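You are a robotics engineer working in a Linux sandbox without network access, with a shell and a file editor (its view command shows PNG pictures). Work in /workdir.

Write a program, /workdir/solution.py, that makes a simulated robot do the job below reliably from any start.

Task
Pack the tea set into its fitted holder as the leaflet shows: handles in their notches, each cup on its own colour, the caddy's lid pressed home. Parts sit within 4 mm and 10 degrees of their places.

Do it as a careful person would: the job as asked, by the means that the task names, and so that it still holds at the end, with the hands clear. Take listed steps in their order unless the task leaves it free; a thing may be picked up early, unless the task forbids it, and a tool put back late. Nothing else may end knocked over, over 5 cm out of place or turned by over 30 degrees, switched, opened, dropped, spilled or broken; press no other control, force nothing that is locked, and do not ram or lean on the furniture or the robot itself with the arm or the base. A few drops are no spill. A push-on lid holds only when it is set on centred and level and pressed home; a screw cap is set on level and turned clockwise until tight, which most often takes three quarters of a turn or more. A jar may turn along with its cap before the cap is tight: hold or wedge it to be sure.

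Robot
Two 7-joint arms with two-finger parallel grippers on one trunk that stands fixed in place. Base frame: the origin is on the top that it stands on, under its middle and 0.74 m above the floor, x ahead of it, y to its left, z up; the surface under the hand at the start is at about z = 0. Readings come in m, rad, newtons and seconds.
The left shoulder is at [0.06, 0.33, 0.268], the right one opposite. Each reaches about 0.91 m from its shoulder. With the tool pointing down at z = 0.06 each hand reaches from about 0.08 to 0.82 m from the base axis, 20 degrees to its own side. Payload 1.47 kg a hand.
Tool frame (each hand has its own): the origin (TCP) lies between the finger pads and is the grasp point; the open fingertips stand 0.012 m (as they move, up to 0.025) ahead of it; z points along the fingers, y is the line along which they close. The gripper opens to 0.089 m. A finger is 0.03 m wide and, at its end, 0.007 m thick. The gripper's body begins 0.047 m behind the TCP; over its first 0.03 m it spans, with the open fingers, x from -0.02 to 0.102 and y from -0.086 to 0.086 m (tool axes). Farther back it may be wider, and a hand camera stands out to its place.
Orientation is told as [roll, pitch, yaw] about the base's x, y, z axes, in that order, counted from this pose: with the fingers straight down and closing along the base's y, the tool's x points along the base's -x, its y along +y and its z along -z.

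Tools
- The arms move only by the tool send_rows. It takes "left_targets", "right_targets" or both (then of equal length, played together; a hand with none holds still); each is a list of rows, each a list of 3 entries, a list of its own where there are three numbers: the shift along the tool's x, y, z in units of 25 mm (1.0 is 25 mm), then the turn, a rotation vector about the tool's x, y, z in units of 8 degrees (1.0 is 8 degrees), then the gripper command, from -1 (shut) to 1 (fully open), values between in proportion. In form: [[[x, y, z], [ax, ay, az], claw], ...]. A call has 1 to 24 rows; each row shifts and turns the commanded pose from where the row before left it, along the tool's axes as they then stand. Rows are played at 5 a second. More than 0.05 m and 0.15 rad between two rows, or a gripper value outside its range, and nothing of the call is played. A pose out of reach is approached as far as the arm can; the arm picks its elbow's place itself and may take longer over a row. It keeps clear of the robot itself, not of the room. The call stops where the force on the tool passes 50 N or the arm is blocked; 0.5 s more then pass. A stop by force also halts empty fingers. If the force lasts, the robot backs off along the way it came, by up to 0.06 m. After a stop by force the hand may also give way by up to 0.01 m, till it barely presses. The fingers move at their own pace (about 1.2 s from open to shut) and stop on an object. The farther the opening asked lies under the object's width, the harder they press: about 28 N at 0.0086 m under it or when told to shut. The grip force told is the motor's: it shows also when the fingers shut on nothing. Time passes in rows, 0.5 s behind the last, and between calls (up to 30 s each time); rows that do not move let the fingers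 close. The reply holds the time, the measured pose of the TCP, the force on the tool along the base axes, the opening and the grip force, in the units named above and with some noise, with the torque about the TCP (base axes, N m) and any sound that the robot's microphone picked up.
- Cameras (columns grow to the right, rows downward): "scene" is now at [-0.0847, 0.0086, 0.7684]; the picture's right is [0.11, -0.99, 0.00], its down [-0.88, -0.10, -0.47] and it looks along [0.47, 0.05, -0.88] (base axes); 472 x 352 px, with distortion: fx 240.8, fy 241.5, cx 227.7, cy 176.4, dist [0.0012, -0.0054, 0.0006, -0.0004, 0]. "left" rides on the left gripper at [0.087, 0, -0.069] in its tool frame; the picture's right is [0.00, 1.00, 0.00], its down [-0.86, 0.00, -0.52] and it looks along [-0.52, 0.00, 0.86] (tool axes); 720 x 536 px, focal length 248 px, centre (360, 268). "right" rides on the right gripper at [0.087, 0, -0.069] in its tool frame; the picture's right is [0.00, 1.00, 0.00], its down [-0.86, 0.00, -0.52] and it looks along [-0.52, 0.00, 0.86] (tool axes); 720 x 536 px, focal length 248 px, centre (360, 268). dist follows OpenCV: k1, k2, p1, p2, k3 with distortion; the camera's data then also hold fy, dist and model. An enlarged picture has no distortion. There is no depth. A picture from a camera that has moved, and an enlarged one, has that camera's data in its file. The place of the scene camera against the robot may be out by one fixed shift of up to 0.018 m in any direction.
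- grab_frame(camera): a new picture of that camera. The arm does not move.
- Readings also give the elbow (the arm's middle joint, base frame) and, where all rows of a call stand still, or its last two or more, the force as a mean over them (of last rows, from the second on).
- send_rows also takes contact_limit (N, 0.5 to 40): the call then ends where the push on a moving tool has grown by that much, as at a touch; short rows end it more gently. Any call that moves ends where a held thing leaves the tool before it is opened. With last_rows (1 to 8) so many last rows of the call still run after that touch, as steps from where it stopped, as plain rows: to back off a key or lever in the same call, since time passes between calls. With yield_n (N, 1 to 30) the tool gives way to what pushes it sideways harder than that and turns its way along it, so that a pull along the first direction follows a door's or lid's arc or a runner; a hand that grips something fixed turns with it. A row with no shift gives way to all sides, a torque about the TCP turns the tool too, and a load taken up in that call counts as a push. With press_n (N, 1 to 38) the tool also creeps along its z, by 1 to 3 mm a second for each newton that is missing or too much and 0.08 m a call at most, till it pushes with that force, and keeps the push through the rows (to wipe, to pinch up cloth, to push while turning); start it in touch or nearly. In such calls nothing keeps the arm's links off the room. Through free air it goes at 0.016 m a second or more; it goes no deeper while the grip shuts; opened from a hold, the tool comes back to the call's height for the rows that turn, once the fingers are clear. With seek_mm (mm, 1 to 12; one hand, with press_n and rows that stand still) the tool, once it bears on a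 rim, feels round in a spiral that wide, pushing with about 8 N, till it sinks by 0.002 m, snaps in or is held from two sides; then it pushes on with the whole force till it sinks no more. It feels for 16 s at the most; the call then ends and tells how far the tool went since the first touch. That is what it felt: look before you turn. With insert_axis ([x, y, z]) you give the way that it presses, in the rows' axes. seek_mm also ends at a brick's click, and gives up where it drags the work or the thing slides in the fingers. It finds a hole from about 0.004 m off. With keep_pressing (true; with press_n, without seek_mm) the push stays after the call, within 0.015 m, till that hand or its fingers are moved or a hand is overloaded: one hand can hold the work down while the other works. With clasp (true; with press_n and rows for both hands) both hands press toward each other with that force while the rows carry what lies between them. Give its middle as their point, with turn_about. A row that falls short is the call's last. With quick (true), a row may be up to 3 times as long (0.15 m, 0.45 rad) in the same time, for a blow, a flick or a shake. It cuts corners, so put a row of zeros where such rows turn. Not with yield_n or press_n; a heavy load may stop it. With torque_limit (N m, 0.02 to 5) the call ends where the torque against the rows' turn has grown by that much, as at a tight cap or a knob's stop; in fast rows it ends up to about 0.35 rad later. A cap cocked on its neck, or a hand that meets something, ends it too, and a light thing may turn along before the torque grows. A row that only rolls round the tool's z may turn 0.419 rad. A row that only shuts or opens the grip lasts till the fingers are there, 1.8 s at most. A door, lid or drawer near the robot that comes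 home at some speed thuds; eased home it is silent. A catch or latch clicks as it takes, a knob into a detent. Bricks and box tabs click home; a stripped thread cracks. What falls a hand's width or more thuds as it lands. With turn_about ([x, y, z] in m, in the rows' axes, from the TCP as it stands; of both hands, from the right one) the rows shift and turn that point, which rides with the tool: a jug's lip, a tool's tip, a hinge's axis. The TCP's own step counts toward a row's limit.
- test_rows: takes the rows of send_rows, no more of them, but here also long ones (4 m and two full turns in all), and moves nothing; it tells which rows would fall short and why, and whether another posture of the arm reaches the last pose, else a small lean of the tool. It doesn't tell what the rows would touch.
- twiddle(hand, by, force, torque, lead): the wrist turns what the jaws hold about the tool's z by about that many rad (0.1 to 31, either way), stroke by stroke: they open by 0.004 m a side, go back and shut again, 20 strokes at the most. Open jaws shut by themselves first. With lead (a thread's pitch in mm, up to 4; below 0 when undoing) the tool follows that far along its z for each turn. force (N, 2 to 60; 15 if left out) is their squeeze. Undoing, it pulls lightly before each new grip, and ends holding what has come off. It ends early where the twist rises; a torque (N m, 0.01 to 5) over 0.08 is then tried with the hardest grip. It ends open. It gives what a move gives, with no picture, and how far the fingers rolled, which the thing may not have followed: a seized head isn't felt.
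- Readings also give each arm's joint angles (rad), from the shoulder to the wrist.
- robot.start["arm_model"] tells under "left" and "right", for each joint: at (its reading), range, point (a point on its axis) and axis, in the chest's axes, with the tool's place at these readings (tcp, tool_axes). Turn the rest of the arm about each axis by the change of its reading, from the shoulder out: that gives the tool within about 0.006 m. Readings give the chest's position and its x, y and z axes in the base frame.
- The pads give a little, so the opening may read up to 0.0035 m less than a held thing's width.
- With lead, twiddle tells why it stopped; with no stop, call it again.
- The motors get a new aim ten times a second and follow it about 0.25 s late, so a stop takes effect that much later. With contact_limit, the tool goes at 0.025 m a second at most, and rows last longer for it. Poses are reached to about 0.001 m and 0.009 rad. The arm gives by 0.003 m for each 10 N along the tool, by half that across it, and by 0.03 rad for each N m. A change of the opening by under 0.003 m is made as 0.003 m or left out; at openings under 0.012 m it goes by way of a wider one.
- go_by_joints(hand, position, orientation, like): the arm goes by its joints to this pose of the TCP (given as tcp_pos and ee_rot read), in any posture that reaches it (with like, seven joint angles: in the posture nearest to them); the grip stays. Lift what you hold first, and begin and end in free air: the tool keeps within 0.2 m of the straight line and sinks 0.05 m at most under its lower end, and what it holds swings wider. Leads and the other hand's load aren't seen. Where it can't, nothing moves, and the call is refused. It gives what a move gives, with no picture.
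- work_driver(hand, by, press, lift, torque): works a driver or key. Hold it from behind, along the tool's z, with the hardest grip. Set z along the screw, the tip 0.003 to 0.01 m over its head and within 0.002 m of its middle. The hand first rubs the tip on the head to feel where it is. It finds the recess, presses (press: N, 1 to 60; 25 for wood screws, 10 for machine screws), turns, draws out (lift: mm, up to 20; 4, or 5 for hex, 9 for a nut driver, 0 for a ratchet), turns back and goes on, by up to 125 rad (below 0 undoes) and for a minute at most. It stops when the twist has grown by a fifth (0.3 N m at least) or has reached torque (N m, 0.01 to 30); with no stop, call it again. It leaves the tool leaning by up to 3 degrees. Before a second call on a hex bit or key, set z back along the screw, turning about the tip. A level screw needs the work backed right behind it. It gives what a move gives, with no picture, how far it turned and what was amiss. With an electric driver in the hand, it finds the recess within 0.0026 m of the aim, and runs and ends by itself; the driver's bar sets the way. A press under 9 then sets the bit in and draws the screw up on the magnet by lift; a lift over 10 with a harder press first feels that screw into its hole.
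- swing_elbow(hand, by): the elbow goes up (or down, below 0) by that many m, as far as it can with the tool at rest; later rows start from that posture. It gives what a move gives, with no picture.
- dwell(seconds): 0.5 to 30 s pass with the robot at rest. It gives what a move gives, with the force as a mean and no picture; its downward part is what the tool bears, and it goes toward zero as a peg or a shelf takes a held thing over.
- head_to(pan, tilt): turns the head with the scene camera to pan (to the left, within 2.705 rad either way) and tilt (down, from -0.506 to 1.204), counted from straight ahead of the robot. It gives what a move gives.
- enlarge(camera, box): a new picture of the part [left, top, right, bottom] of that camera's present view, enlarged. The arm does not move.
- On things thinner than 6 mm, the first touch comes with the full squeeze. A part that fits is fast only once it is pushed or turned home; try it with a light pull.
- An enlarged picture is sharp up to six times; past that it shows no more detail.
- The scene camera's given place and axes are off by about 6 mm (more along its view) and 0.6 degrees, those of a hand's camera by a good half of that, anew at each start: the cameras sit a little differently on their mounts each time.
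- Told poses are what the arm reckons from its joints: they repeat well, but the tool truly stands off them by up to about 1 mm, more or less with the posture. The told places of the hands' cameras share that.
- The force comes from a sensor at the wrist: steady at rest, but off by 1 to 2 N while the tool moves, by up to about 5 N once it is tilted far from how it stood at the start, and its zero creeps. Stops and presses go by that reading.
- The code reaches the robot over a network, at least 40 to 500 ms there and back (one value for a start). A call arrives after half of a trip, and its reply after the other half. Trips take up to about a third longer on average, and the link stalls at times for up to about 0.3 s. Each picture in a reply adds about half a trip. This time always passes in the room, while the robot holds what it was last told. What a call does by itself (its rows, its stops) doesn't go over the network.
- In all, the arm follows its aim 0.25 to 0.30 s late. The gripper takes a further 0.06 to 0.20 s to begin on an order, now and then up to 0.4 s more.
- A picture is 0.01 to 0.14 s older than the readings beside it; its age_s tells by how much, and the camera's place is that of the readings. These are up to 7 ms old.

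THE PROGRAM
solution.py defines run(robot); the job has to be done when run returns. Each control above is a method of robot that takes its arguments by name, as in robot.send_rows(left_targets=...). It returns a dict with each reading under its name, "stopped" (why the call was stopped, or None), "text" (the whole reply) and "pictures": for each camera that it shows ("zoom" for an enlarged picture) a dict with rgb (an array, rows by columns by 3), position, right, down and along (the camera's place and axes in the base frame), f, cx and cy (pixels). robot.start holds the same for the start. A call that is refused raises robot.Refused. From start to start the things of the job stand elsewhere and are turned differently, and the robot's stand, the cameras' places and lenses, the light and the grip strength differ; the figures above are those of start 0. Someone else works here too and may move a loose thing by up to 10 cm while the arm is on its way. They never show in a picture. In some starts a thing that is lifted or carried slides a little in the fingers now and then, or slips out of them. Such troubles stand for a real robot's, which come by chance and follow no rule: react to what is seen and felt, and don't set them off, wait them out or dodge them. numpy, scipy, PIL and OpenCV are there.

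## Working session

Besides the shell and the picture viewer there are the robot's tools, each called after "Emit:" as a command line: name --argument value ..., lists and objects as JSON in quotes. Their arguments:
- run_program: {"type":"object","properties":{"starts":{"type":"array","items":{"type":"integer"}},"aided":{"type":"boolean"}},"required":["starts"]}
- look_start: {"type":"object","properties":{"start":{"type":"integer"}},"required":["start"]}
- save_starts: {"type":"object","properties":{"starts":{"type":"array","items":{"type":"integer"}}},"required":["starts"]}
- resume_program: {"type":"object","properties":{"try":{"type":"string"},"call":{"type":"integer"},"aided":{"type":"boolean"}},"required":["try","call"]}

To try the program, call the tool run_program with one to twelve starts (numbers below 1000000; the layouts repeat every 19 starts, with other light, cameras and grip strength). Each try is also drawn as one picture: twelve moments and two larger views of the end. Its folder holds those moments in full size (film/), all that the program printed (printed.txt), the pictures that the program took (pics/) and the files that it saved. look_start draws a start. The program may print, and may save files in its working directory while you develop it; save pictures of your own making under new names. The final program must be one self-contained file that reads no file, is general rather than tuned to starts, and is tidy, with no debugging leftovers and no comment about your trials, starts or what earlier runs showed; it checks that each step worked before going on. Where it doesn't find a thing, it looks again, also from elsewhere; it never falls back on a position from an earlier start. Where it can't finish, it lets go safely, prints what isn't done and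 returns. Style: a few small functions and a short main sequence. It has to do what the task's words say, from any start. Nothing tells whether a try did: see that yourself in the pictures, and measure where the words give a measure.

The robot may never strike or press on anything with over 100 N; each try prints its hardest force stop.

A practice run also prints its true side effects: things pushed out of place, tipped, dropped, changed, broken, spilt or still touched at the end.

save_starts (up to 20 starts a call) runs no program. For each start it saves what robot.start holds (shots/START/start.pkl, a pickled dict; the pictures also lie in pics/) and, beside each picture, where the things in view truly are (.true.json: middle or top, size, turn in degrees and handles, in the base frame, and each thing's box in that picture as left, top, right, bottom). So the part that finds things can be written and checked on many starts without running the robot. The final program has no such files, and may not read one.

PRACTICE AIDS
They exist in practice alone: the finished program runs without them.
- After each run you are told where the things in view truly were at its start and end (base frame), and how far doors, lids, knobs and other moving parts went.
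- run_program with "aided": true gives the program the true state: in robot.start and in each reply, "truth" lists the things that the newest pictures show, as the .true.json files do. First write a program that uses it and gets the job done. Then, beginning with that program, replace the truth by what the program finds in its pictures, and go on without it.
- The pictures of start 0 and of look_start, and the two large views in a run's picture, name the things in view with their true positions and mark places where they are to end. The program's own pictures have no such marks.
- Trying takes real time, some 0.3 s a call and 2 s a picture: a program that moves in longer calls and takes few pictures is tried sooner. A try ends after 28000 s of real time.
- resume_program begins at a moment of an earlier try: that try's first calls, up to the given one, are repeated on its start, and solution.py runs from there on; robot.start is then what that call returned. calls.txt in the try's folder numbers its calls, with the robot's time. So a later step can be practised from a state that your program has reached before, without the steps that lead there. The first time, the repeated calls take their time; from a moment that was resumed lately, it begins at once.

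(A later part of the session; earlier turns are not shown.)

```bash
cd /workdir && cat build.sh && cat src/1_geometry.py src/2_shapes.py
```

```text
#!/bin/bash
cd /workdir
cat src/[1-5]_*.py src/9_dev.py > solution.py
cat src/[1-5]_*.py | grep -v '#D$' > dev/final.py
cp dev/final.py dev/core.py
python -c "import ast;ast.parse(open('solution.py').read());ast.parse(open('dev/final.py').read())" && wc -l dev/final.py
"""Pack the tea set into its fitted holder.

The hand cameras find the things by matching their outlines to the edges in the pictures. Each part is then
gripped where fingers and arm have room, measured again in the hand and lowered into its seat, in the leaflet's
order. Lengths are in metres, except in the tables of shapes, which are in millimetres.
"""
from copy import copy
from dataclasses import dataclass
from functools import cached_property

import cv2
import numpy as np
from numpy.linalg import inv, norm
from scipy.ndimage import maximum_filter1d
from scipy.optimize import linear_sum_assignment
from scipy.spatial import ConvexHull
from scipy.spatial.transform import Rotation

MM, DEG = 0.001, np.pi / 180
BOARD_TOP, HOLDER_TOP = 6 * MM, 34 * MM


# ---------------------------------------------------------------- poses

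def frame(position=(0, 0, 0), roll=0, pitch=0, yaw=0):
    pose = np.eye(4)
    pose[:3, :3] = Rotation.from_euler('xyz', [roll, pitch, yaw]).as_matrix()
    pose[:3, 3] = position
    return pose


def apply(pose, points):
    return points @ pose[:3, :3].T + pose[:3, 3]


def raised(pose, height):
    return frame((0, 0, height)) @ pose


def nudged(pose, step):
    """The pose shifted by step[:3] and turned about its own origin by the rotation vector step[3:]."""
    moved = frame(pose[:3, 3] + step[:3])
    moved[:3, :3] = Rotation.from_rotvec(step[3:]).as_matrix() @ pose[:3, :3]
    return moved


def turn_of(pose):
    return Rotation.from_matrix(pose[:3, :3]).as_rotvec()


def tilt_of(pose):
    return np.arccos(np.clip(pose[2, 2], -1, 1))


def apart(a, b):
    return norm(a[:3, 3] - b[:3, 3])


def unit(vectors):
    return vectors / norm(vectors, axis=-1, keepdims=True)


def circle(count):
    return np.arange(count) * 2 * np.pi / count


# ---------------------------------------------------------------- shapes

def ring(radius, z, x=0, y=0, count=48):
    return np.c_[x + radius * np.cos(circle(count)), y + radius * np.sin(circle(count)), np.full(count, z)] * MM


def lathe(*profile):
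    return np.vstack([ring(radius, z) for radius, z in profile])


def polygon(corners, z):
    return np.array([(x, y, z) for x, y in corners]) * MM


def rectangle(x0, x1, y0, y1, z):
    return polygon([(x0, y0), (x1, y0), (x1, y1), (x0, y1)], z)


def block(x0, x1, y0, y1, z0, z1):
    return np.vstack([rectangle(x0, x1, y0, y1, z0), rectangle(x0, x1, y0, y1, z1)])


def tube(*knots):
    ball = np.vstack([ring(np.cos(b), np.sin(b), count=12) for b in np.linspace(-1.3, 1.3, 7)])
    balls = [ball * radius + np.array([x, 0, z]) * MM for x, z, radius in knots]
    return [np.vstack(pair) for pair in zip(balls, balls[1:])]


@dataclass(eq=False)
class Shape:
    """Convex solids and rims, with the origin in the middle of the foot and any handle toward +x."""
    solids: list
    rims: list
    round_to: float = np.inf    # the radius within which it looks the same however it is turned

    @property
    def keyed(self):
        return self.round_to < np.inf

    def beyond_round(self, pose, points):
        return norm(apply(inv(pose), points)[:, :2], axis=1) > self.round_to * MM

    @cached_property
    def faces(self):
        return [np.unique(ConvexHull(solid).equations.round(6), axis=0) for solid in self.solids]

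    @cached_property
    def surface(self):
        points = []
        for solid in self.solids:
            for a, b, c in solid[ConvexHull(solid).simplices]:
                count = int(max(norm(b - a), norm(c - b), norm(a - c)) / (4 * MM)) + 1
                u, v = np.array(np.triu_indices(count + 1))[..., None] / count
                points.append(u * a + (v - u) * b + (1 - v) * c)
        points = np.vstack(points)
        return points[np.unique(np.round(points / (3 * MM)), axis=0, return_index=True)[1]]


POT_WELL, PITCHER_WELL, CADDY_WELL = (47.9, 81.4), (47.9, -22), (47.9, -103)
CUP_WELLS = [(-26, y) for y in (96, 32, -32, -96)]
HOLDER = Shape([block(-95, 95, -140, 140, -28, 0)],
               [rectangle(-95, 95, -140, 140, 0), rectangle(-83, -64, -66.9, 66.9, 0), ring(29.7, 0, *POT_WELL),
                ring(27.9, 0, *PITCHER_WELL), ring(22.8, 0, *CADDY_WELL), *(ring(20.5, 0, *well) for well in CUP_WELLS)], 0)
LEAFLET = Shape([apply(frame(pitch=-62 * DEG), block(0, 298, -210, 210, 0, 2))], [], 0)
TEAPOT = Shape([lathe((23.6, 0), (27.4, 4), (28.4, 12), (28.6, 24), (28.4, 36), (25.9, 46), (24, 51)),
                *tube((-30, 24.2, 5.5), (-38.8, 31, 5.3), (-44.3, 43, 4.2)),
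                *tube(*[(x, z, 3.36) for x, z in [(27, 40.5), (41.2, 42.3), (46.4, 38.9), (48.2, 33), (48.2, 20),
                                                  (45.7, 13), (40, 10.1), (27, 9.4)]])],
               [ring(20, 51.6)], 30)
PITCHER = Shape([lathe((21.2, 0), (25.2, 5), (26.2, 25), (26.1, 58)),
                 np.vstack([block(24, 43.5, -3.3, 3.3, 13, 41), block(24, 38, -3.3, 3.3, 7.5, 46.2)]),
                 np.array([(-24, 8.8, 58), (-24, -8.8, 58), (-34.1, 0, 58), (-25, 0, 42)]) * MM],
                [ring(26.1, 58), ring(23, 58), polygon([(-24.5, 8.4), (-34.1, 0), (-24.5, -8.4)], 58)], 27)
INFUSER = Shape([lathe((24.1, 31.6), (24.1, 34.9)), lathe((16.4, 0), (18.3, 31))], [ring(24.1, 34.9), ring(16.7, 34.5)])
SIEVE = Shape([lathe((27.7, 13.7), (27.7, 16.7)), lathe((18, 0), (20, 13))], [ring(27.7, 16.7), ring(19.2, 16.4)])
POT_LID = Shape([lathe((23, 6.4), (23, 9)), lathe((6, 13), (7.9, 24.7), (5, 27.6)), lathe((14, 0), (15, 6.4))],
                [ring(7.9, 24.7)])
CADDY = Shape([lathe((20.7, 0), (20.7, 56))], [ring(20.7, 56)])
CADDY_LID = Shape([lathe((23.8, 0), (23.6, 12.8), (22.9, 15.1))], [ring(22.9, 15.1)])
CUP = Shape([lathe((14, 0), (17.2, 3), (20.5, 36))], [ring(20.5, 36), ring(17.7, 36)])
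TONG_ARMS = [[(-65, 0), (-65, 3.8 * s), (65, 7.9 * s), (65, 6.1 * s), (-40.6, 0)] for s in (1, -1)]
TONGS = Shape([np.vstack([polygon(arm, 0), polygon(arm, 14.4)]) for arm in TONG_ARMS],
              [polygon(arm, 14.4) for arm in TONG_ARMS], 0)

# Tints: the logarithms of red, green and blue, less their mean and less the board's tint.
CLAY = ((0.25, -0.12, -0.13), (0.1, -0.12, 0.02))
RED_AND_TEA = ((0.55, -0.22, -0.33), (-0.19, 0.04, 0.14))
STEEL, WHITE = ((-0.2, -0.04, 0.24),), ((-0.19, -0.02, 0.21),)
GOLD, BAMBOO = ((0.23, 0.19, -0.42),), ((0.05, 0.04, -0.09),)
CUP_TINTS = {'white': WHITE, 'green': ((-0.36, 0.13, 0.23),), 'blue': ((-0.42, -0.1, 0.52), (-0.8, -0.09, 0.89)),
             'yellow': ((0.21, 0.16, -0.38), (0.5, 0.38, -0.88))}


@dataclass(eq=False)
class Part:
    name: str
    shape: Shape
    tints: tuple
    width: float            # between the finger pads
    height: float           # of the grip over the foot
    depth: float            # of the fingertips past the grip
    sunk: float             # of the foot under the top of what it sits in
    gap: float = 0          # over the seat at release, where the fingertips would meet the seat's rim
    well: tuple = (0, 0)    # the seat's place on the holder
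    base: 'Part' = None     # the part that it sits in, if not the holder
    pose: np.ndarray = None
    packed: bool = False


def tea_set():
    """The parts, in the leaflet's order."""
    teapot = Part('teapot', TEAPOT, CLAY, 57, 30, 10, 14, well=POT_WELL)
    pitcher = Part('pitcher', PITCHER, WHITE, 52.4, 42, 14, 14, well=PITCHER_WELL)
    infuser = Part('infuser', INFUSER, STEEL, 48.2, 33.2, 4.5, 31.6, gap=3, base=teapot)
    sieve = Part('sieve', SIEVE, STEEL, 55.4, 15.2, 4.5, 13.7, gap=2, base=pitcher)
    pot_lid = Part('teapot lid', POT_LID, CLAY, 15.8, 24.5, 7, 7, base=infuser)
    caddy = Part('caddy', CADDY, RED_AND_TEA, 41.4, 44, 14, 14, well=CADDY_WELL)
    caddy_lid = Part('caddy lid', CADDY_LID, GOLD, 47.4, 11.5, 5, 9.5, base=caddy)
    cups = [Part(colour + ' cup', CUP, tints, 40.6, 34, 12, 14) for colour, tints in CUP_TINTS.items()]
    tongs = Part('tongs', TONGS, BAMBOO, 12.6, 12.5, 4.5, 10, gap=4, well=(-73.5, 0))
    return [teapot, pitcher, infuser, sieve, pot_lid, caddy, caddy_lid, *cups, tongs]
```

```bash
cd /workdir && cat src/3_vision.py src/4_hand.py
```

```text
# ---------------------------------------------------------------- seeing

def camera_pose(picture):
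    pose = frame(picture['position'])
    pose[:3, :3] = Rotation.from_matrix(np.c_[picture['right'], picture['down'], picture['along']]).as_matrix()
    return pose


class View:
    """A hand camera's picture. Blinds are solids that hide what lies behind them."""

    def __init__(self, picture, hand, blinds=()):
        self.hand = hand
        self.told = camera_pose(picture)
        focal = picture['f']
        self.lens = np.array([[focal, 0, picture['cx'] - 0.5, 0], [0, focal, picture['cy'] - 0.5, 0], [0, 0, 1, 0]])
        self.set_mount(hand.mount)
        self.rgb = np.asarray(picture['rgb'], np.float32) / 255
        self.image = cv2.GaussianBlur(np.sqrt(self.rgb), (0, 0), 0.8)
        self.clear = np.pad(np.ones(np.array(self.rgb.shape[:2]) - 8, np.float32), 4)
        self.floor, self.layers = -1, {}
        self.hide(blinds)

    def set_mount(self, mount):
        self.camera = self.told @ mount
        self.projection = self.lens @ inv(self.camera)

    def hide(self, blinds):
        for solid in blinds:
            if apply(inv(self.camera), solid)[:, 2].min() > 0.005:
                hull = cv2.convexHull(self.pixels(solid)).astype(np.int32)
                cv2.fillConvexPoly(self.clear, hull, 0)
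                cv2.polylines(self.clear, [hull], True, 0, 5)

    def without(self, blinds=(), floor=-1):
        """The same view with more hidden: what lies behind the blinds or lower than the floor."""
        view = copy(self)
        view.clear, view.floor, view.layers = self.clear.copy(), floor, {}
        view.hide(blinds)
        return view

    def pixels(self, points):
        flat = np.asarray(points, np.float32).reshape(-1, 1, 3)
        return cv2.perspectiveTransform(flat, self.projection).reshape(*points.shape[:-1], 2)

    def sample(self, layer, points):
        """The layer's values at a two-dimensional array of points; zero outside the picture."""
        return cv2.remap(layer, self.pixels(points), None, cv2.INTER_LINEAR)

    def sees(self, points):
        return (self.sample(self.clear, points[None])[0] > 0.99) & (points[:, 2] > self.floor)

    def grain(self, blur):
        """For each pixel: how clearly an edge runs there, as cosine and sine of twice its angle, and if it is seen."""
        if blur not in self.layers:
            dx, dy = (cv2.Sobel(self.image, cv2.CV_32F, *order) / 4 for order in ((1, 0), (0, 1)))
            xx, yy, xy = (dx * dx).sum(2), (dy * dy).sum(2), (dx * dy).sum(2)
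            grain = cv2.GaussianBlur(np.dstack([yy - xx, -2 * xy]) / (xx + yy + 0.04 ** 2)[..., None], (0, 0), blur)
            self.layers[blur] = np.dstack([grain, np.ones_like(xx)]) * self.clear[..., None]
        return self.layers[blur]

    @cached_property
    def tint(self):
        logs = np.log(cv2.GaussianBlur(self.rgb, (0, 0), 1.5) + 0.02)
        return logs - logs.mean(2, keepdims=True)

    def likeness(self, tints):
        """For each pixel, from 0 to 1: how much it looks like one of the tints."""
        if tints not in self.layers:
            near = [norm(self.tint - self.hand.board_tint - tint, axis=2) / (0.07 + 0.17 * norm(tint)) for tint in tints]
            self.layers[tints] = np.float32(1 / (1 + np.min(near, axis=0) ** 4))
        return self.layers[tints]


def gather(views, layer_of, points):
    """The values of each view's layer at those of the points that it sees."""
    return np.concatenate([view.sample(layer_of(view), points[None])[0][view.sees(points)] for view in views])


def along(loop, step):
    """Evenly spaced points on a closed line, and its direction at them."""
    sides = np.roll(loop, -1, 0) - loop
    ends = np.r_[0, np.cumsum(norm(sides, axis=1))]
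    places = np.arange(step / 2, ends[-1], step)
    side = np.searchsorted(ends, places) - 1
    directions = sides[side] / np.diff(ends)[side, None]
    return loop[side] + directions * (places - ends[side])[:, None], directions


def outline(shape, pose, view, step=2 * MM):
    """Points and directions of the edges that the shape shows in the view: its rims and its silhouettes."""
    loops = [solid[cv2.convexHull(view.pixels(apply(pose, solid)), returnPoints=False)[:, 0]] for solid in shape.solids]
    points, directions = (np.vstack(column) for column in zip(*(along(loop, step) for loop in shape.rims + loops)))
    eye, shown = apply(inv(pose), view.camera[:3, 3]), np.ones(len(points), bool)
    for loop, faces in zip(loops, shape.faces):
        front = faces[faces[:, :3] @ eye + faces[:, 3] > 0]
        sides = np.cross(loop - eye, np.roll(loop, -1, 0) - eye)
        shown &= (points @ front[:, :3].T + front[:, 3] > -0.6 * MM).any(1) | ((points - eye) @ sides.T < 0).any(1)
    return apply(pose, points[shown]), directions[shown] @ pose[:3, :3].T


def support(view, points, directions, shifts, blur=1.2):
    """For each shift of an outline: how well its points lie on edges that run its way, and how many are seen."""
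    run = view.pixels(points + MM * directions) - view.pixels(points)
    angle = 2 * np.arctan2(run[:, 1], run[:, 0])
    shifted = np.tile(np.float32(shifts), len(points)) + np.float32(points).ravel()
    grain = view.sample(view.grain(blur), shifted.reshape(len(shifts), -1, 3))
    return grain[..., 0] @ np.cos(angle) + grain[..., 1] @ np.sin(angle), grain[..., 2].sum(1)


def evidence(shape, pose, views, keys_only=False):
    """The support for the outline, or for its handle and spout alone, and the number of points seen."""
    total = np.zeros(2)
    for view in views:
        points, directions = outline(shape, pose, view)
        seen = view.sees(points) & (shape.beyond_round(pose, points) if keys_only else True)
        if seen.any():
            total += np.ravel(support(view, points[seen], directions[seen], np.zeros((1, 3))))
    return total


def edge_offsets(shape, pose, view, reach):
    """The outline's visible points, their normals, how far along these an edge lies, and how sure that is."""
    points, directions = outline(shape, pose, view)
    seen = view.sees(points)
    points, directions = points[seen], directions[seen]
    normals = unit(np.cross(points - view.camera[:3, 3], directions))
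    if not seen.any():
        return points, normals, np.zeros(0), np.zeros(0)
    step = apart(pose, view.camera) / view.lens[0, 0] / 2
    reach = max(reach, 2 * step)
    count = int(3 * reach / step) + 3
    places = np.arange(-count, count + 1) * step
    across = points[:, None] + places[:, None] * normals[:, None]
    profile = sum(view.sample(view.image, across + shift * MM * directions[:, None]) for shift in (-0.6, 0, 0.6)) / 3
    slope = norm(profile[:, 2:] - profile[:, :-2], axis=2)
    before, here, after = slope[:, :-2], slope[:, 1:-1], slope[:, 2:]
    peak = (here > after) & (here >= before)
    offsets = places[2:-2] + peak * step * (after - before) / np.maximum(4 * here - 2 * after - 2 * before, 1e-9)
    weights = peak * here ** 2 / (here ** 2 + 0.025 ** 2) * np.exp(-0.5 * (offsets / reach) ** 2)
    total = weights.sum(1)
    return points, normals, (weights * offsets).sum(1) / (total + 1e-9), total / (total + 0.15)


def least_step(slopes, offsets, weights, damping):
    return np.linalg.solve(slopes.T @ (slopes * weights[:, None]) + np.diag(damping), slopes.T @ (weights * offsets))


FREE = np.array([0.1, 0.1, 0.1, 1e-4, 1e-4, 1e-4])
UPRIGHT = np.array([0.1, 0.1, 0.1, 1e9, 1e9, 1e-4])
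LEVEL = np.array([0.1, 0.1, 1e9, 1e9, 1e9, 1e-4])
REACHES = np.array([2.5, 2, 1.5, 1.5, 1, 1, 0.7, 0.5, 0.4, 0.4]) * MM


def fit(shape, pose, views, damping=FREE, reaches=REACHES):
    """Draw the pose onto the edges in the views. Gives the pose and the share of its outline that lies on edges."""
    for reach in reaches:
        points, normals, offsets, weights = map(np.concatenate, zip(*(edge_offsets(shape, pose, view, reach) for view in views)))
        levers, axis = np.cross(points - pose[:3, 3], normals), pose[:3, 2]
        levers -= np.outer(levers @ axis * ~shape.beyond_round(pose, points), axis)
        pose = nudged(pose, least_step(np.c_[normals, levers], offsets, weights, damping))
    hits, seen = evidence(shape, pose, views)
    return pose, hits / (seen + 10)


def by_score(found):
    return found[1]


def match(part, pose, views, damping=FREE):
    """Fit a part to the views. Gives its pose and a score for outline and colour."""
    pose, score = max((fit(part.shape, pose, views, damping, reaches) for reaches in (REACHES, REACHES[4:])), key=by_score)
    likeness = gather(views, lambda view: view.likeness(part.tints), apply(pose, part.shape.surface))
    return pose, score * min(1, 0.2 + 1.5 * likeness.sum() / (len(likeness) + 1))


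def search(shape, views, spots, turns, count=3, coarse=1):
    """Try the shape in every turn at every spot. Gives the best poses that lie apart, best first."""
    hits, seen = tally = np.zeros((2, len(turns), len(spots)))
    tiles = np.unique(np.round(spots[:, :2] / 0.16), axis=0, return_inverse=True)[1].ravel()
    for tile in (np.flatnonzero(tiles == number) for number in range(tiles.max() + 1)):
        middle = spots[tile].mean(0)
        for view in (view for view in views if shape is LEAFLET or view.sees(spots[tile]).any()):
            for k, turn in enumerate(turns):
                lines = outline(shape, frame(middle) @ turn, view, 7 * MM * coarse)
                tally[:, k, tile] += support(view, *lines, spots[tile] - middle, 1.2 * coarse)
    score = hits / (seen + 0.1 * seen.max() + 1)
    turn, score, poses = score.argmax(0), score.max(0), []
    while len(poses) < count and score.max() > -1:
        best = score.argmax()
        poses.append(frame(spots[best]) @ turns[turn[best]])
        score[norm(spots - spots[best], axis=1) < 15 * MM] = -1
    return poses


def grid(x0, x1, y0, y1, z, step):
    x, y = np.meshgrid(np.arange(x0, x1, step), np.arange(y0, y1, step))
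    return np.c_[x.ravel(), y.ravel(), np.full(x.size, z)]


def spins(count):
    return [frame(yaw=angle) for angle in circle(count)]


def lyings(shape, most):
    """Ways in which the shape may lie on the origin, tipped by up to so many degrees."""
    turns = [spin @ frame(pitch=tilt) @ spin.T for tilt in np.arange(0, most + 1, 12) * DEG
             for spin in spins(int(26 * np.sin(tilt)) + 1)]
    points = [apply(turn, shape.surface) for turn in turns]
    return [frame(-np.r_[p[:, :2].mean(0), p[:, 2].min()]) @ turn for turn, p in zip(turns, points)]


def promising(part, views, spots, count=2500):
    """The spots at which the views show the part's colour, with edges round about."""
    middles = np.array_split(spots + (0, 0, part.shape.surface[:, 2].mean()), len(spots) // 30000 + 1)
    total = np.zeros((len(spots), 2))
    for view in views:
        edges = cv2.GaussianBlur(norm(view.grain(1.2)[..., :2], axis=2), (0, 0), 14)
        layer = np.dstack([edges * cv2.GaussianBlur(view.likeness(part.tints), (0, 0), 5) * view.clear, view.clear])
        total += np.vstack([view.sample(layer, points[None])[0] for points in middles])
    return spots[np.argsort(-total[:, 0] / (total[:, 1] + 0.3))[:count]]


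def turned(shape, pose, views):
    """The pose turned about its own axis so that handle and spout lie best on edges."""
    return max((pose @ spin for spin in spins(90)), key=lambda trial: evidence(shape, trial, views, True) @ (1, -0.1))


def sightings(part, views, spots, most_tilt):
    """Poses in which the part may stand at the spots, each with its score."""
    shape, spots = part.shape, promising(part, views, spots)
    if shape is TONGS:
        return [match(part, pose, views) for pose in search(shape, views, spots, spins(90), coarse=1.5)]
    body = Shape(shape.solids[:1], shape.rims) if shape.keyed else shape
    poses = search(body, views, spots, lyings(body, most_tilt), count=4)
    if shape.keyed:
        poses = [turned(shape, fit(body, pose, views)[0], views) for pose in poses[:2]]
    return [match(part, pose, views) for pose in poses]


def find_rigid(shape, views, spots, turns, damping):
    """The best pose of a large thing, and its score."""
    poses = search(shape, views, spots, turns, coarse=2.5)
    return max((fit(shape, pose, views, damping, np.r_[4 * MM, 4 * MM, 3 * MM, REACHES]) for pose in poses),
               key=by_score)


def calibrate(holder, mount, views):
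    """Fit the holder's pose and the camera's mount together to views of one camera. Gives both."""
    for reach in np.repeat(REACHES, 2):
        slopes, offsets, weights = [], [], []
        for view in views:
            view.set_mount(mount)
            points, normals, offset, weight = edge_offsets(HOLDER, holder, view, reach)
            axes, eye = view.camera[:3, :3], view.camera[:3, 3]
            slopes.append(np.c_[normals, np.cross(points - holder[:3, 3], normals),
                                -normals @ axes, -np.cross(points - eye, normals) @ axes])
            offsets.append(offset)
            weights.append(weight)
        step = least_step(*map(np.concatenate, (slopes, offsets, weights)), np.r_[LEVEL, FREE])
        holder, mount = nudged(holder, step[:6]), mount @ nudged(np.eye(4), step[6:])
    return holder, mount


# ---------------------------------------------------------------- moving

DOWN = np.diag([-1.0, 1.0, -1.0, 1.0])
WIDE, TOUCH = 89.4 * MM, 5
FAR_BOX, NEAR_BOX = [130, 0, 590, 342], [150, 140, 570, 453]


class Setback(Exception):
    """A step didn't go as it should."""


def fingertip(width):
    """How far the fingertips stand ahead of the tool's origin at this opening."""
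    return np.sqrt(0.055 ** 2 - (width / 2 - 0.0089) ** 2) - 0.03


def fingers(width):
    half, tip = width / 2 / MM, fingertip(width) / MM
    return [block(-15, 15, side * half, side * (half + thick), tip - back, tip - front) for side in (1, -1)
            for front, back, thick in ((0, 12, 8), (12, 37, 14), (37, 55, 28), (55, 72, 44))]


def gripper(width):
    return fingers(width) + [block(-22, 22, -86, 86, -90, -47), block(-22, 102, -25, 25, -110, -47),
                             block(-50, 50, -55, 55, -260, -90)]


def clearance(boxes, tool, cloud):
    """The least distance from boxes in the tool's frame to the cloud's points and to the board's top."""
    local = apply(inv(tool), cloud)
    room = min(30 * MM, apply(tool, np.vstack(boxes))[:, 2].min() - BOARD_TOP)
    local = local[(np.abs(local - (0.01, 0, -0.09)) < (0.13, 0.12, 0.22)).all(1)]
    for box in boxes:
        outside = np.maximum(np.maximum(box.min(0) - local, local - box.max(0)), 0)
        room = min(room, np.sqrt(np.einsum('ij,ij->i', outside, outside).min(initial=1)))
    return room


class Hand:
    def __init__(self, robot, side):
        self.robot, self.side = robot, side
        self.base = np.array(robot.start['arm_model'][side]['point'][0][:2])
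        self.sign = np.sign(self.base[1])
        self.rest = frame((0.32, 0.48 * self.sign, 0.33), yaw=np.pi) @ DOWN
        self.mount, self.board_tint, self.holder = np.eye(4), 0, None
        self.opening, self.heard = WIDE, ''
        self.note(robot.start)
        self.tool_from_camera = inv(camera_pose(robot.start['pictures'][side])) @ self.pose

    def note(self, reply):
        self.pose = frame(reply[self.side + '_tcp_pos'], *reply[self.side + '_ee_rot']) @ DOWN
        self.width = reply[self.side + '_grip_width']
        self.heard += ''.join(line for line in reply['text'].splitlines() if line.startswith('heard'))
        return reply

    def polar(self, pose):
        """A tool pose as radius and bearing from the arm's base, height, roll, pitch, and the wrist's twist."""
        x, y = pose[:2, 3] - self.base
        roll, pitch, yaw = Rotation.from_matrix((pose @ DOWN)[:3, :3]).as_euler('xyz')
        bearing = np.arctan2(y, x)
        return np.array([np.hypot(x, y), bearing, pose[2, 3], roll, pitch, (yaw - bearing) % (2 * np.pi) - np.pi])

    def unpolar(self, radius, bearing, z, roll, pitch, twist):
        x, y = self.base + radius * np.array([np.cos(bearing), np.sin(bearing)])
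        return frame((x, y, z), roll, pitch, twist + bearing + np.pi) @ DOWN

    def way(self, start, goal, step, turn=0.14):
        """Poses from start to goal that go round the arm's base and keep the wrist within its range."""
        a, b = self.polar(start), self.polar(goal)
        radius, bearing, z, roll, pitch, twist = b - a
        count = max(norm([radius, bearing * max(a[0], b[0]), z]) / step, (np.hypot(roll, pitch) + abs(twist + bearing)) / turn)
        return [self.unpolar(*point) for point in np.linspace(a, b, int(count) + 2)[1:]]

    def targets(self, path):
        steps = [inv(a) @ b for a, b in zip([self.pose] + path, path)]
        claw = float(np.clip(2 * self.opening / WIDE - 1, -1, 1))
        return {self.side + '_targets': [[(step[:3, 3] / 0.025).tolist(), (turn_of(step) / (8 * DEG)).tolist(), claw]
                                         for step in steps]}

    def reaches(self, *goals):
        path = [self.pose]
        for goal in goals:
            path += self.way(path[-1], goal, 0.15, 0.8)
        return 'every row is in reach' in self.robot.test_rows(**self.targets(path[1:][:24]))['text']

    def play(self, path, **options):
        """Send the poses as rows. Gives the reason if a call was stopped."""
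        rows = self.targets(path)[self.side + '_targets']
        for first in range(0, len(rows), 24):
            reply = self.note(self.robot.send_rows(**{self.side + '_targets': rows[first:first + 24]}, **options))
            log('   rows', self.side, len(rows), options, mm(self.pose), 'off', mm(inv(path[:first + 24][-1]) @ self.pose), 'w %.1f' % (self.width / MM), np.round(reply[self.side + '_contact_force'], 1), reply['stopped'], reply['time_s'], extra(reply))  #D
            if reply['stopped']:
                return reply['stopped']
        return None

    def move(self, *goals, step=20 * MM):
        """Go through the goals, and make up for what is missing at the last."""
        for _ in range(3):
            path = [self.pose]
            for goal in goals:
                path += self.way(path[-1], goal, step)
            stopped = self.play(path[1:] + path[-1:])
            if stopped:
                raise Setback(stopped)
            if apart(self.pose, goals[-1]) < 3 * MM:
                return
            goals = goals[-1:]
        raise Setback('the arm fell short')

    def feel(self, goal):
        """Go slowly to the goal, or till something is touched. Gives the distance that is left."""
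        self.play(self.way(self.pose, goal, 4 * MM), contact_limit=TOUCH)
        return apart(self.pose, goal)

    def travel(self, goal, cloud, load=None):
        """Go to the goal, over the things on the way, but no higher than that takes."""
        boxes = gripper(max(self.opening, self.width)) + ([] if load is None else [load])
        margin, step = (20 * MM, 30 * MM) if load is None else (10 * MM, 20 * MM)
        path = [self.pose] + self.way(self.pose, goal, step)
        lifts = [next((lift for lift in np.arange(0, 0.2, 5 * MM) if clearance(boxes, raised(pose, lift), cloud) > margin), 0.2)
                 for pose in path]
        self.move(*map(raised, path, maximum_filter1d(lifts, 3)), goal, step=step * 1.2)

    def grip(self, opening):
        self.opening = opening
        self.play([self.pose] * 2)

    def look(self, box):
        picture = self.robot.enlarge(camera=self.side, box=box)['pictures']['zoom']
        self.pose = camera_pose(picture) @ self.tool_from_camera
        return keep(View(picture, self, [apply(self.pose, finger) for finger in fingers(self.width)]), picture)  #D
        return View(picture, self, [apply(self.pose, finger) for finger in fingers(self.width)])

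    def unwind(self):
        """Rise and go to rest by the joints, in the posture that leaves the wrist in the middle of its range."""
        self.move(raised(self.pose, max(0, 0.35 - self.pose[2, 3])), step=40 * MM)
        self.note(self.robot.go_by_joints(hand=self.side, position=self.rest[:3, 3].tolist(), orientation=[0, 0, np.pi],
                                          like=[-0.5, -0.5, 0, 2.2, 0, 1.4, -0.5]))
```

```bash
cd /workdir && cat src/5_job.py src/9_dev.py dev/replay.py
```

```text
# ---------------------------------------------------------------- the job

SEEN = 0.3                  # the least score of a thing that is there
SPARE = 14 * MM             # by which the jaws open wider than a part
HOVER = 12 * MM             # of a held part over its seat's rim, for the last look
SURVEY = [(0.37, 0.38, 180), (0.27, 0.33, 90), (0.42, 0.38, -90), (0.27, 0.16, -90), (0.29, 0.02, 0), (0.38, 0.02, 180)]


def grips(part):
    """Tool poses in the part's frame, by lean about the jaws' closing line and turn about the part's axis."""
    turns = [0] if part.shape is TONGS else range(-45, 46, 15) if part.shape.keyed else range(-90, 90, 15)
    back = frame((0, 0, part.depth * MM - fingertip(part.width * MM)))
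    return {(lean, turn + half): frame((0, 0, part.height * MM), yaw=(turn + half) * DEG) @ DOWN @ frame(pitch=lean * DEG) @ back
            for lean in (0, 15, -15, 30, -30, 45, -45) for turn in turns for half in (0, 180)}


def load_box(part, held):
    points = apply(held, part.shape.surface)
    return block(*np.c_[points.min(0), points.max(0)].ravel() / MM)


class Job:
    def __init__(self, robot):
        self.robot, self.parts = robot, tea_set()
        self.hands = [Hand(robot, 'left'), Hand(robot, 'right')]
        self.hand, self.leaflet = self.hands[0], None

    # What stands where

    def where(self, part):
        """A packed part's pose is kept in the holder's frame, a loose part's in the robot's."""
        return self.hand.holder @ part.pose if part.packed else part.pose

    def seat(self, part):
        if part.base:
            rim = self.where(part.base) @ frame((0, 0, part.base.shape.rims[0][0, 2]))
            return frame(rim[:3, 3] - (0, 0, part.sunk * MM))
        return self.hand.holder @ frame(np.r_[part.well, -part.sunk] * MM, yaw=-90 * DEG)

    def cloud(self, but=None):
        things = [(HOLDER, self.hand.holder), (LEAFLET, self.leaflet)]
        things += [(part.shape, self.where(part)) for part in self.parts if part is not but]
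        return np.vstack([np.zeros((0, 3))] + [apply(pose, shape.surface) for shape, pose in things if pose is not None])

    def packed_solids(self):
        return [apply(self.where(part), solid) for part in self.parts if part.packed for solid in part.shape.solids]

    def rest(self):
        if apart(self.hand.pose, self.hand.rest) > 0.02:
            self.hand.move(raised(self.hand.pose, max(0, 0.2 - self.hand.pose[2, 3])), step=40 * MM)
            self.hand.travel(self.hand.rest, self.cloud())

    def use(self, hand):
        if hand is not self.hand:
            self.rest()
            self.hand = hand
        return hand

    # Finding things

    def view_from(self, pose, box=FAR_BOX):
        self.hand.travel(pose, self.cloud())
        return self.hand.look(box)

    def find_holder(self, views):
        """Find the holder in two views that face each other, and calibrate the hand's camera on it."""
        spots, turns = grid(0.2, 0.5, -0.25, 0.25, HOLDER_TOP, 7 * MM), spins(80)
        (first, score), (second, _) = (find_rigid(HOLDER, [view.without(self.packed_solids())], spots, turns, FREE) for view in views)
        if score < SEEN or apart(first, second) > 0.04:
            raise Setback('the holder was not found')
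        hand = self.hand
        holder = frame((*(first + second)[:2, 3] / 2, HOLDER_TOP), yaw=np.arctan2(first[1, 0], first[0, 0]))
        hand.holder, hand.mount = calibrate(holder, inv(views[0].told) @ holder @ inv(first) @ views[0].camera, views)
        for yaw in (90 * DEG, -90 * DEG):
            over = hand.holder @ frame((0, 0, 0.11), yaw=yaw * hand.sign) @ DOWN
            views.append(self.view_from(over, NEAR_BOX).without(self.packed_solids()))
        hand.holder, hand.mount = calibrate(hand.holder, hand.mount, views)
        board = apply(hand.holder, along(rectangle(-110, 110, -180, 180, -28), 5 * MM)[0])
        hand.board_tint = np.median(gather(views[:2], lambda view: view.tint, board), axis=0)
        log('holder', hand.side, mm(hand.holder), 'mount', mm(hand.mount), '%.2f' % score)  #D

    def share_wells(self, views):
        """Give each cup the well of its colour."""
        cups = [part for part in self.parts if part.shape is CUP]
        floors = [apply(self.hand.holder, ring(4, -cups[0].sunk, *well)) for well in CUP_WELLS]
        likeness = [[gather(views, lambda view: view.likeness(cup.tints), floor).mean() for floor in floors] for cup in cups]
        for cup, well in zip(cups, linear_sum_assignment(likeness, maximize=True)[1]):
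            cup.well = CUP_WELLS[well]

    def on_holder(self, spots, margin=0):
        return (np.abs(apply(inv(self.hand.holder), spots))[:, :2] < np.add((0.095, 0.14), margin)).all(1)

    def assign(self, parts, found):
        """Share the places of the sightings among the parts, so that their scores add up to the most."""
        for part in parts:
            part.pose = None
        taken = [apply(self.where(part), part.shape.surface.mean(0)) for part in self.parts if part.pose is not None]
        places, best = [], {}
        for part, pose, score in sorted(found, key=lambda sighting: -sighting[2]):
            points = apply(pose, part.shape.surface)
            if score > SEEN and points[:, 2].min() > -5 * MM and all(norm(points.mean(0) - p) > 0.025 for p in taken):
                place = next((k for k, p in enumerate(places) if norm((points.mean(0) - p)[:2]) < 0.03), len(places))
                places += [points.mean(0)] * (place == len(places))
                best.setdefault((parts.index(part), place), (score, pose))
        scores = [[best.get((row, place), [0])[0] for place in range(len(places))] for row in range(len(parts))]
        for pair in zip(*linear_sum_assignment(scores, maximize=True)):
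            if pair in best:
                parts[pair[0]].pose = best[pair][1]
                log('found', parts[pair[0]].name, mm(best[pair][1]), '%.2f' % best[pair][0])  #D

    def survey(self, height=0.3):
        """Look over the table with both hands for the holder, the leaflet and the parts that are not packed."""
        loose, found, all_views = [part for part in self.parts if not part.packed], [], []
        for hand in self.hands[::-1]:
            self.use(hand)
            views = [self.view_from(frame((x, y * hand.sign, height), yaw=yaw * hand.sign * DEG) @ DOWN) for x, y, yaw in SURVEY]
            self.find_holder(views[-2:])
            for view in views:
                view.set_mount(hand.mount)
            spots = grid(0.04, 0.6, -0.03, 0.64, 3 * MM, 2.5 * MM) * (1, hand.sign, 1)
            spots = spots[~self.on_holder(spots, 0.01)]
            found += [(part, *sighting) for part in loose for sighting in sightings(part, views, spots, 24)]
            all_views += views
        self.assign(loose, [(part, pose, score) for part, pose, score in found if pose[2, 3] < 0.015])
        if self.leaflet is None:
            self.share_wells(all_views[-2:])
            self.leaflet, _ = find_rigid(LEAFLET, all_views, grid(0.4, 0.7, -0.3, 0.3, 0, 7 * MM),
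                                         [frame(yaw=yaw * DEG) for yaw in range(-30, 31, 3)], LEVEL)
            log('leaflet', mm(self.leaflet), _)  #D

    def look_round(self, part):
        """Look for a part from three sides of the place where it was last."""
        near = part.pose
        hand = self.use(min(self.hands, key=lambda hand: norm(near[:2, 3] - hand.base)))
        radius, bearing = hand.polar(near)[:2]
        views = [self.view_from(hand.unpolar(max(radius, 0.24), bearing, 0.22, 0, 0, twist * DEG)) for twist in (-80, 0, 80)]
        x, y = near[:2, 3]
        spots = grid(x - 0.15, x + 0.15, y - 0.15, y + 0.15, 3 * MM, 2.5 * MM)
        spots[self.on_holder(spots), 2] = HOLDER_TOP
        found = sightings(part, views, spots, 180) + [match(part, near, views)]
        self.assign([part], [(part, *sighting) for sighting in found])

    # Choosing a grip

    def costs(self, part, pose):
        """For each grip that has room with the part at the pose: how awkward it is."""
        cloud = np.vstack([self.cloud(but=part), apply(pose, part.shape.surface)])
        local = apply(inv(pose), cloud)
        cloud = cloud[(norm(local[:, :2], axis=1) > (part.width / 2 + 5) * MM) & (norm(local, axis=1) < 0.3)]
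        boxes, costs = gripper(part.width * MM + SPARE), {}
        for (lean, turn), grip in grips(part).items():
            tool = pose @ grip
            twist, wrist = abs(self.hand.polar(tool)[5]), self.hand.polar(tool @ frame((0, 0, -0.2)))[0]
            room = clearance(boxes, tool, cloud) if twist < 160 * DEG and wrist > 0.14 else 0
            if room > 1.5 * MM:
                costs[lean, turn] = (10 * MM / min(room, 15 * MM) + abs(lean) / 30 + (twist / (150 * DEG)) ** 4
                                     + max(0, 0.2 - wrist) / 0.03 + part.shape.keyed * (1 + np.cos(turn * DEG)) / 4)
        return costs

    def plan(self, part):
        """Choose the hand and its grip, and how the part is to be turned in its seat for this grip to have room."""
        table = grips(part)
        for hand in sorted(self.hands, key=lambda hand: norm(part.pose[:2, 3] - hand.base)):
            self.use(hand)
            seat = self.seat(part)
            picks, puts = self.costs(part, part.pose), self.costs(part, raised(seat, part.gap * MM))
            pairs = [(picks[a] + puts[b], a, b) for a in picks for b in puts
                     if a == b or a[0] == b[0] and not part.shape.keyed]
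            tried, out_of_reach = 0, set()
            for cost, a, b in sorted(pairs):
                if a in out_of_reach or tried > 40:
                    continue
                tried += 1
                pick, put = part.pose @ table[a], seat @ table[b]
                if not hand.reaches(raised(pick, 0.06), pick):
                    out_of_reach.add(a)
                elif hand.reaches(raised(pick, 0.03), raised(put, 0.05), put):
                    log('plan', part.name, hand.side, a, b, '%.2f %.2f' % (picks[a], puts[b]), 'tries', tried)  #D
                    return table[a], frame(yaw=(b[1] - a[1]) * DEG)
        raise Setback('no grip has room')

    # Handling a part

    def pick(self, part, grip):
        """Look at the part from close by, grip it and lift it. Gives its pose in the hand."""
        hand = self.hand
        hand.opening = part.width * MM + SPARE
        pose, score = match(part, part.pose, [self.view_from(raised(part.pose @ grip, 0.06), NEAR_BOX)])
        log('close', part.name, mm(pose), 'moved', mm(inv(part.pose) @ pose), '%.2f' % score)  #D
        if score < SEEN or apart(pose, part.pose) > 6 * MM:
            raise Setback('it is not where it was')
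        part.pose = pose
        hand.move(raised(pose @ grip, 0.045))
        if hand.feel(pose @ grip) > 3 * MM:
            raise Setback('the fingers met something')
        hand.grip(0)
        if abs(hand.width - part.width * MM) > 4 * MM:
            raise Setback('the grip missed it')
        held = inv(hand.pose) @ pose
        hand.move(raised(hand.pose, 15 * MM), step=8 * MM)
        return self.measure(part, held, hand.look(NEAR_BOX))

    def measure(self, part, held, view):
        hand = self.hand
        pose, score = match(part, hand.pose @ held, [view])
        log('held', part.name, mm(inv(hand.pose) @ pose), 'slid', mm(inv(held) @ inv(hand.pose) @ pose), '%.2f' % score)  #D
        if hand.width < part.width * MM / 2:
            raise Setback('it slipped out')
        return inv(hand.pose) @ pose

    def line_up(self, part, held, spin):
        """Carry the part over its seat and look at both. Gives the part's pose in the hand."""
        hand = self.hand
        for _ in range(4):
            hover = raised(self.seat(part) @ spin @ inv(held), part.sunk * MM + HOVER)
            if apart(hand.pose, hover) > 8 * MM:
                hand.travel(hover, self.cloud(but=part), load_box(part, held))
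            else:
                hand.move(hover)
            view = hand.look(NEAR_BOX)
            held = self.measure(part, held, view)
            blinds = self.packed_solids() + [apply(hand.pose @ held, solid) for solid in part.shape.solids]
            hand.holder, score = fit(HOLDER, hand.holder, [view.without(blinds)], UPRIGHT)
            off = inv(raised(self.seat(part) @ spin, part.sunk * MM + HOVER)) @ hand.pose @ held
            log('hover', mm(hand.holder), '%.2f' % score, 'off', mm(off))  #D
            if norm(off[:3, 3]) < 2 * MM and norm(turn_of(off)) < 3 * DEG:
                break
        return held

    def put(self, part, held, spin):
        """Lower the part into its seat, by touch."""
        hand = self.hand
        for _ in range(3):
            held = self.line_up(part, held, spin)
            seated = self.seat(part) @ spin @ inv(held)
            hand.move(raised(seated, (part.sunk + 5) * MM))
            hand.feel(raised(seated, (part.gap or -4) * MM))
            part.pose = hand.pose @ held
            log('lowered', part.name, mm(inv(self.seat(part) @ spin) @ part.pose))  #D
            if hand.pose[2, 3] - seated[2, 3] < (part.gap + 3) * MM:
                return
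            hand.move(raised(seated, part.sunk * MM + HOVER), step=8 * MM)
        raise Setback('it does not go into its seat')

    def let_go(self, part):
        self.hand.grip(part.width * MM + SPARE)
        self.hand.move(raised(self.hand.pose, 0.05), step=10 * MM)

    def check(self, part):
        """See that the part sits in its seat."""
        seat = self.seat(part)
        view = self.hand.look(NEAR_BOX).without(floor=seat[2, 3] + part.sunk * MM)
        pose, score = match(part, seat, [view], UPRIGHT)
        log('check', part.name, mm(inv(seat) @ pose), '%.2f' % score)  #D
        if score < SEEN or apart(pose, seat) > 4 * MM or norm(turn_of(inv(seat) @ pose)) > 8 * DEG:
            raise Setback('it does not sit in its seat')
        part.pose = pose

    def press(self, lid):
        """Push the lid home with the shut fingertips on its middle, till it snaps."""
        hand = self.hand
        top = lid.pose[:3, 3] + (0, 0, lid.shape.surface[:, 2].max() + fingertip(0))
        tool = hand.unpolar(*hand.polar(frame(top))[:3], 0, 0, hand.polar(hand.pose)[5])
        hand.grip(0)
        for _ in range(3):
            hand.move(raised(tool, 0.015))
            hand.feel(raised(tool, -4 * MM))
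            hand.play([hand.pose] * 15, press_n=38)
            hand.move(raised(hand.pose, 0.035), step=10 * MM)
            if 'snap' in hand.heard:
                return
        raise Setback('it does not snap home')

    def pack(self, part):
        grip, spin = self.plan(part)
        self.hand.heard = ''
        try:
            self.put(part, self.pick(part, grip), spin)
        except Setback:
            if self.hand.opening == 0:
                part.pose = self.hand.pose @ inv(grip)
            raise
        finally:
            self.let_go(part)
        self.check(part)
        if part.shape is CADDY_LID:
            self.press(part)
        part.pose, part.packed = inv(self.hand.holder) @ part.pose, True


def run(robot):
    robot = Spy(robot)  #D
    job = Job(robot)
    for hand in job.hands:
        hand.unwind()
    job.survey()
    for part in job.parts:
        for _ in range(4):
            if part.base and not part.base.packed:
                break
            try:
                if part.pose is None:
                    job.survey(0.24)
                if part.pose is None:
                    break
                job.pack(part)
                break
            except Setback as setback:
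                print(f'{part.name}: {setback}')
                log('SETBACK', part.name, setback)  #D
                if part.pose is not None:
                    job.look_round(part)
    job.rest()
    left = [part.name for part in job.parts if not part.packed]
    print('Not packed: ' + ', '.join(left) if left else 'The tea set is packed.')
    finish(job)  #D


import pickle, time, re
_LOG = open('log.txt', 'w'); _VIEWS = []; _TRUTH = {}
def log(*a): print(*a, file=_LOG, flush=True)
def mm(T): return '[%.1f %.1f %.1f | %.1f %.1f %.1f]' % (*(T[:3, 3] / MM), *(Rotation.from_matrix((T @ DOWN if T[2, 2] < 0 else T)[:3, :3]).as_euler('xyz') / DEG))
def extra(reply):
    return ' '.join(l for l in reply['text'].split('\n') if not re.match(r'(time_s|left|right|chest|head|truth)', l))[:300]
def keep(view, picture):
    h = view.hand; log('   pic', Spy.n, h.side)
    _VIEWS.append(dict(n=Spy.n, side=h.side, pose=h.pose, width=h.width, mount=h.mount, pic={k: v for k, v in picture.items() if k != 'rgb'}, truth=Spy.truth))
    pickle.dump(_VIEWS, open('views.pkl', 'wb'))
    return view
class Spy:
    n = 0; truth = None
    def __init__(s, robot): s.r = robot; s.start = robot.start; s.Refused = robot.Refused
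    def __getattr__(s, name):
        def call(**k):
            Spy.n += 1
            r = getattr(s.r, name)(**k)
            if name == 'enlarge': Spy.truth = r.get('truth')
            return r
        return call
def finish(job):
    pickle.dump({h.side: (h.mount, h.board_tint) for h in job.hands}, open('hands.pkl', 'wb'))
    log('cpu', time.process_time())
import sys,pickle,types,glob,json; sys.path.insert(0,'dev')
from core import *; from show import *
from PIL import Image
NAMES={'teapot':'clay teapot','pitcher':'white pitcher','infuser':'deep infuser','sieve':'shallow sieve','teapot lid':'clay teapot lid','caddy':'red tea caddy','caddy lid':'gold caddy lid','tongs':'bamboo tongs',**{c+' cup':f'small {c} cup' for c in CUP_TINTS}}
PARTS={p.name:p for p in tea_set()}
def middle(part,pose):
    P=np.vstack(part.shape.solids); return apply(pose,(P.max(0)+P.min(0))/2)
def mm(T): return '[%.1f %.1f %.1f | %.1f %.1f %.1f]' % (*(T[:3, 3] / MM), *(Rotation.from_matrix((T @ DOWN if T[2, 2] < 0 else T)[:3, :3]).as_euler('xyz') / DEG))
def unmm(s):
    v=[float(x) for x in s.replace('|',' ').strip('[] ').split()]; return frame(np.array(v[:3])*MM,*(np.array(v[3:])*DEG))
class Run:
    def __init__(s,d):
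        s.d=glob.glob('runs/'+d+'*')[0]; s.V={v['n']:v for v in pickle.load(open(s.d+'/views.pkl','rb'))}; s.h={}; s.files=dict(zip(s.V,sorted(glob.glob(s.d+'/pics/*_zoom.png'),key=lambda f:int(f.split('/')[-1].split('_')[0]))))
        for side in ('left','right'):
            s.h[side]=types.SimpleNamespace(side=side,mount=[v['mount'] for v in s.V.values() if v['side']==side][-1],board_tint=0)
        for side,h in s.h.items():
            vs=[s.view(n) for n,v in s.V.items() if v['side']==side][:6]
            H=unmm([l for l in open(s.d+'/log.txt') if l.startswith('holder '+side)][0].split('[')[1].split(']')[0]); h.holder=H
            h.board_tint=np.median(gather(vs,lambda v:v.tint,apply(H,along(rectangle(-110,110,-180,180,-28),5*MM)[0])),0)
    def view(s,n):
        v=s.V[n]; pic=dict(v['pic'],rgb=np.array(Image.open(s.files[n]).convert('RGB')))
        w=View(pic,s.h[v['side']],[apply(v['pose'],f) for f in fingers(v['width'])]); w.tool=v['pose']; w.truth={t['name']:t for t in v['truth'] or []}; return w
def full(v,items=()):
    im=(v.rgb*255*(.75+.25*v.clear[...,None])).astype(np.uint8)
    for sh,p,col in items:
        for u in v.pixels(outline(sh,p,v,3*MM)[0]): cv2.circle(im,(int(u[0]*16),int(u[1]*16)),16,col,-1,cv2.LINE_AA,4)
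    return im
```

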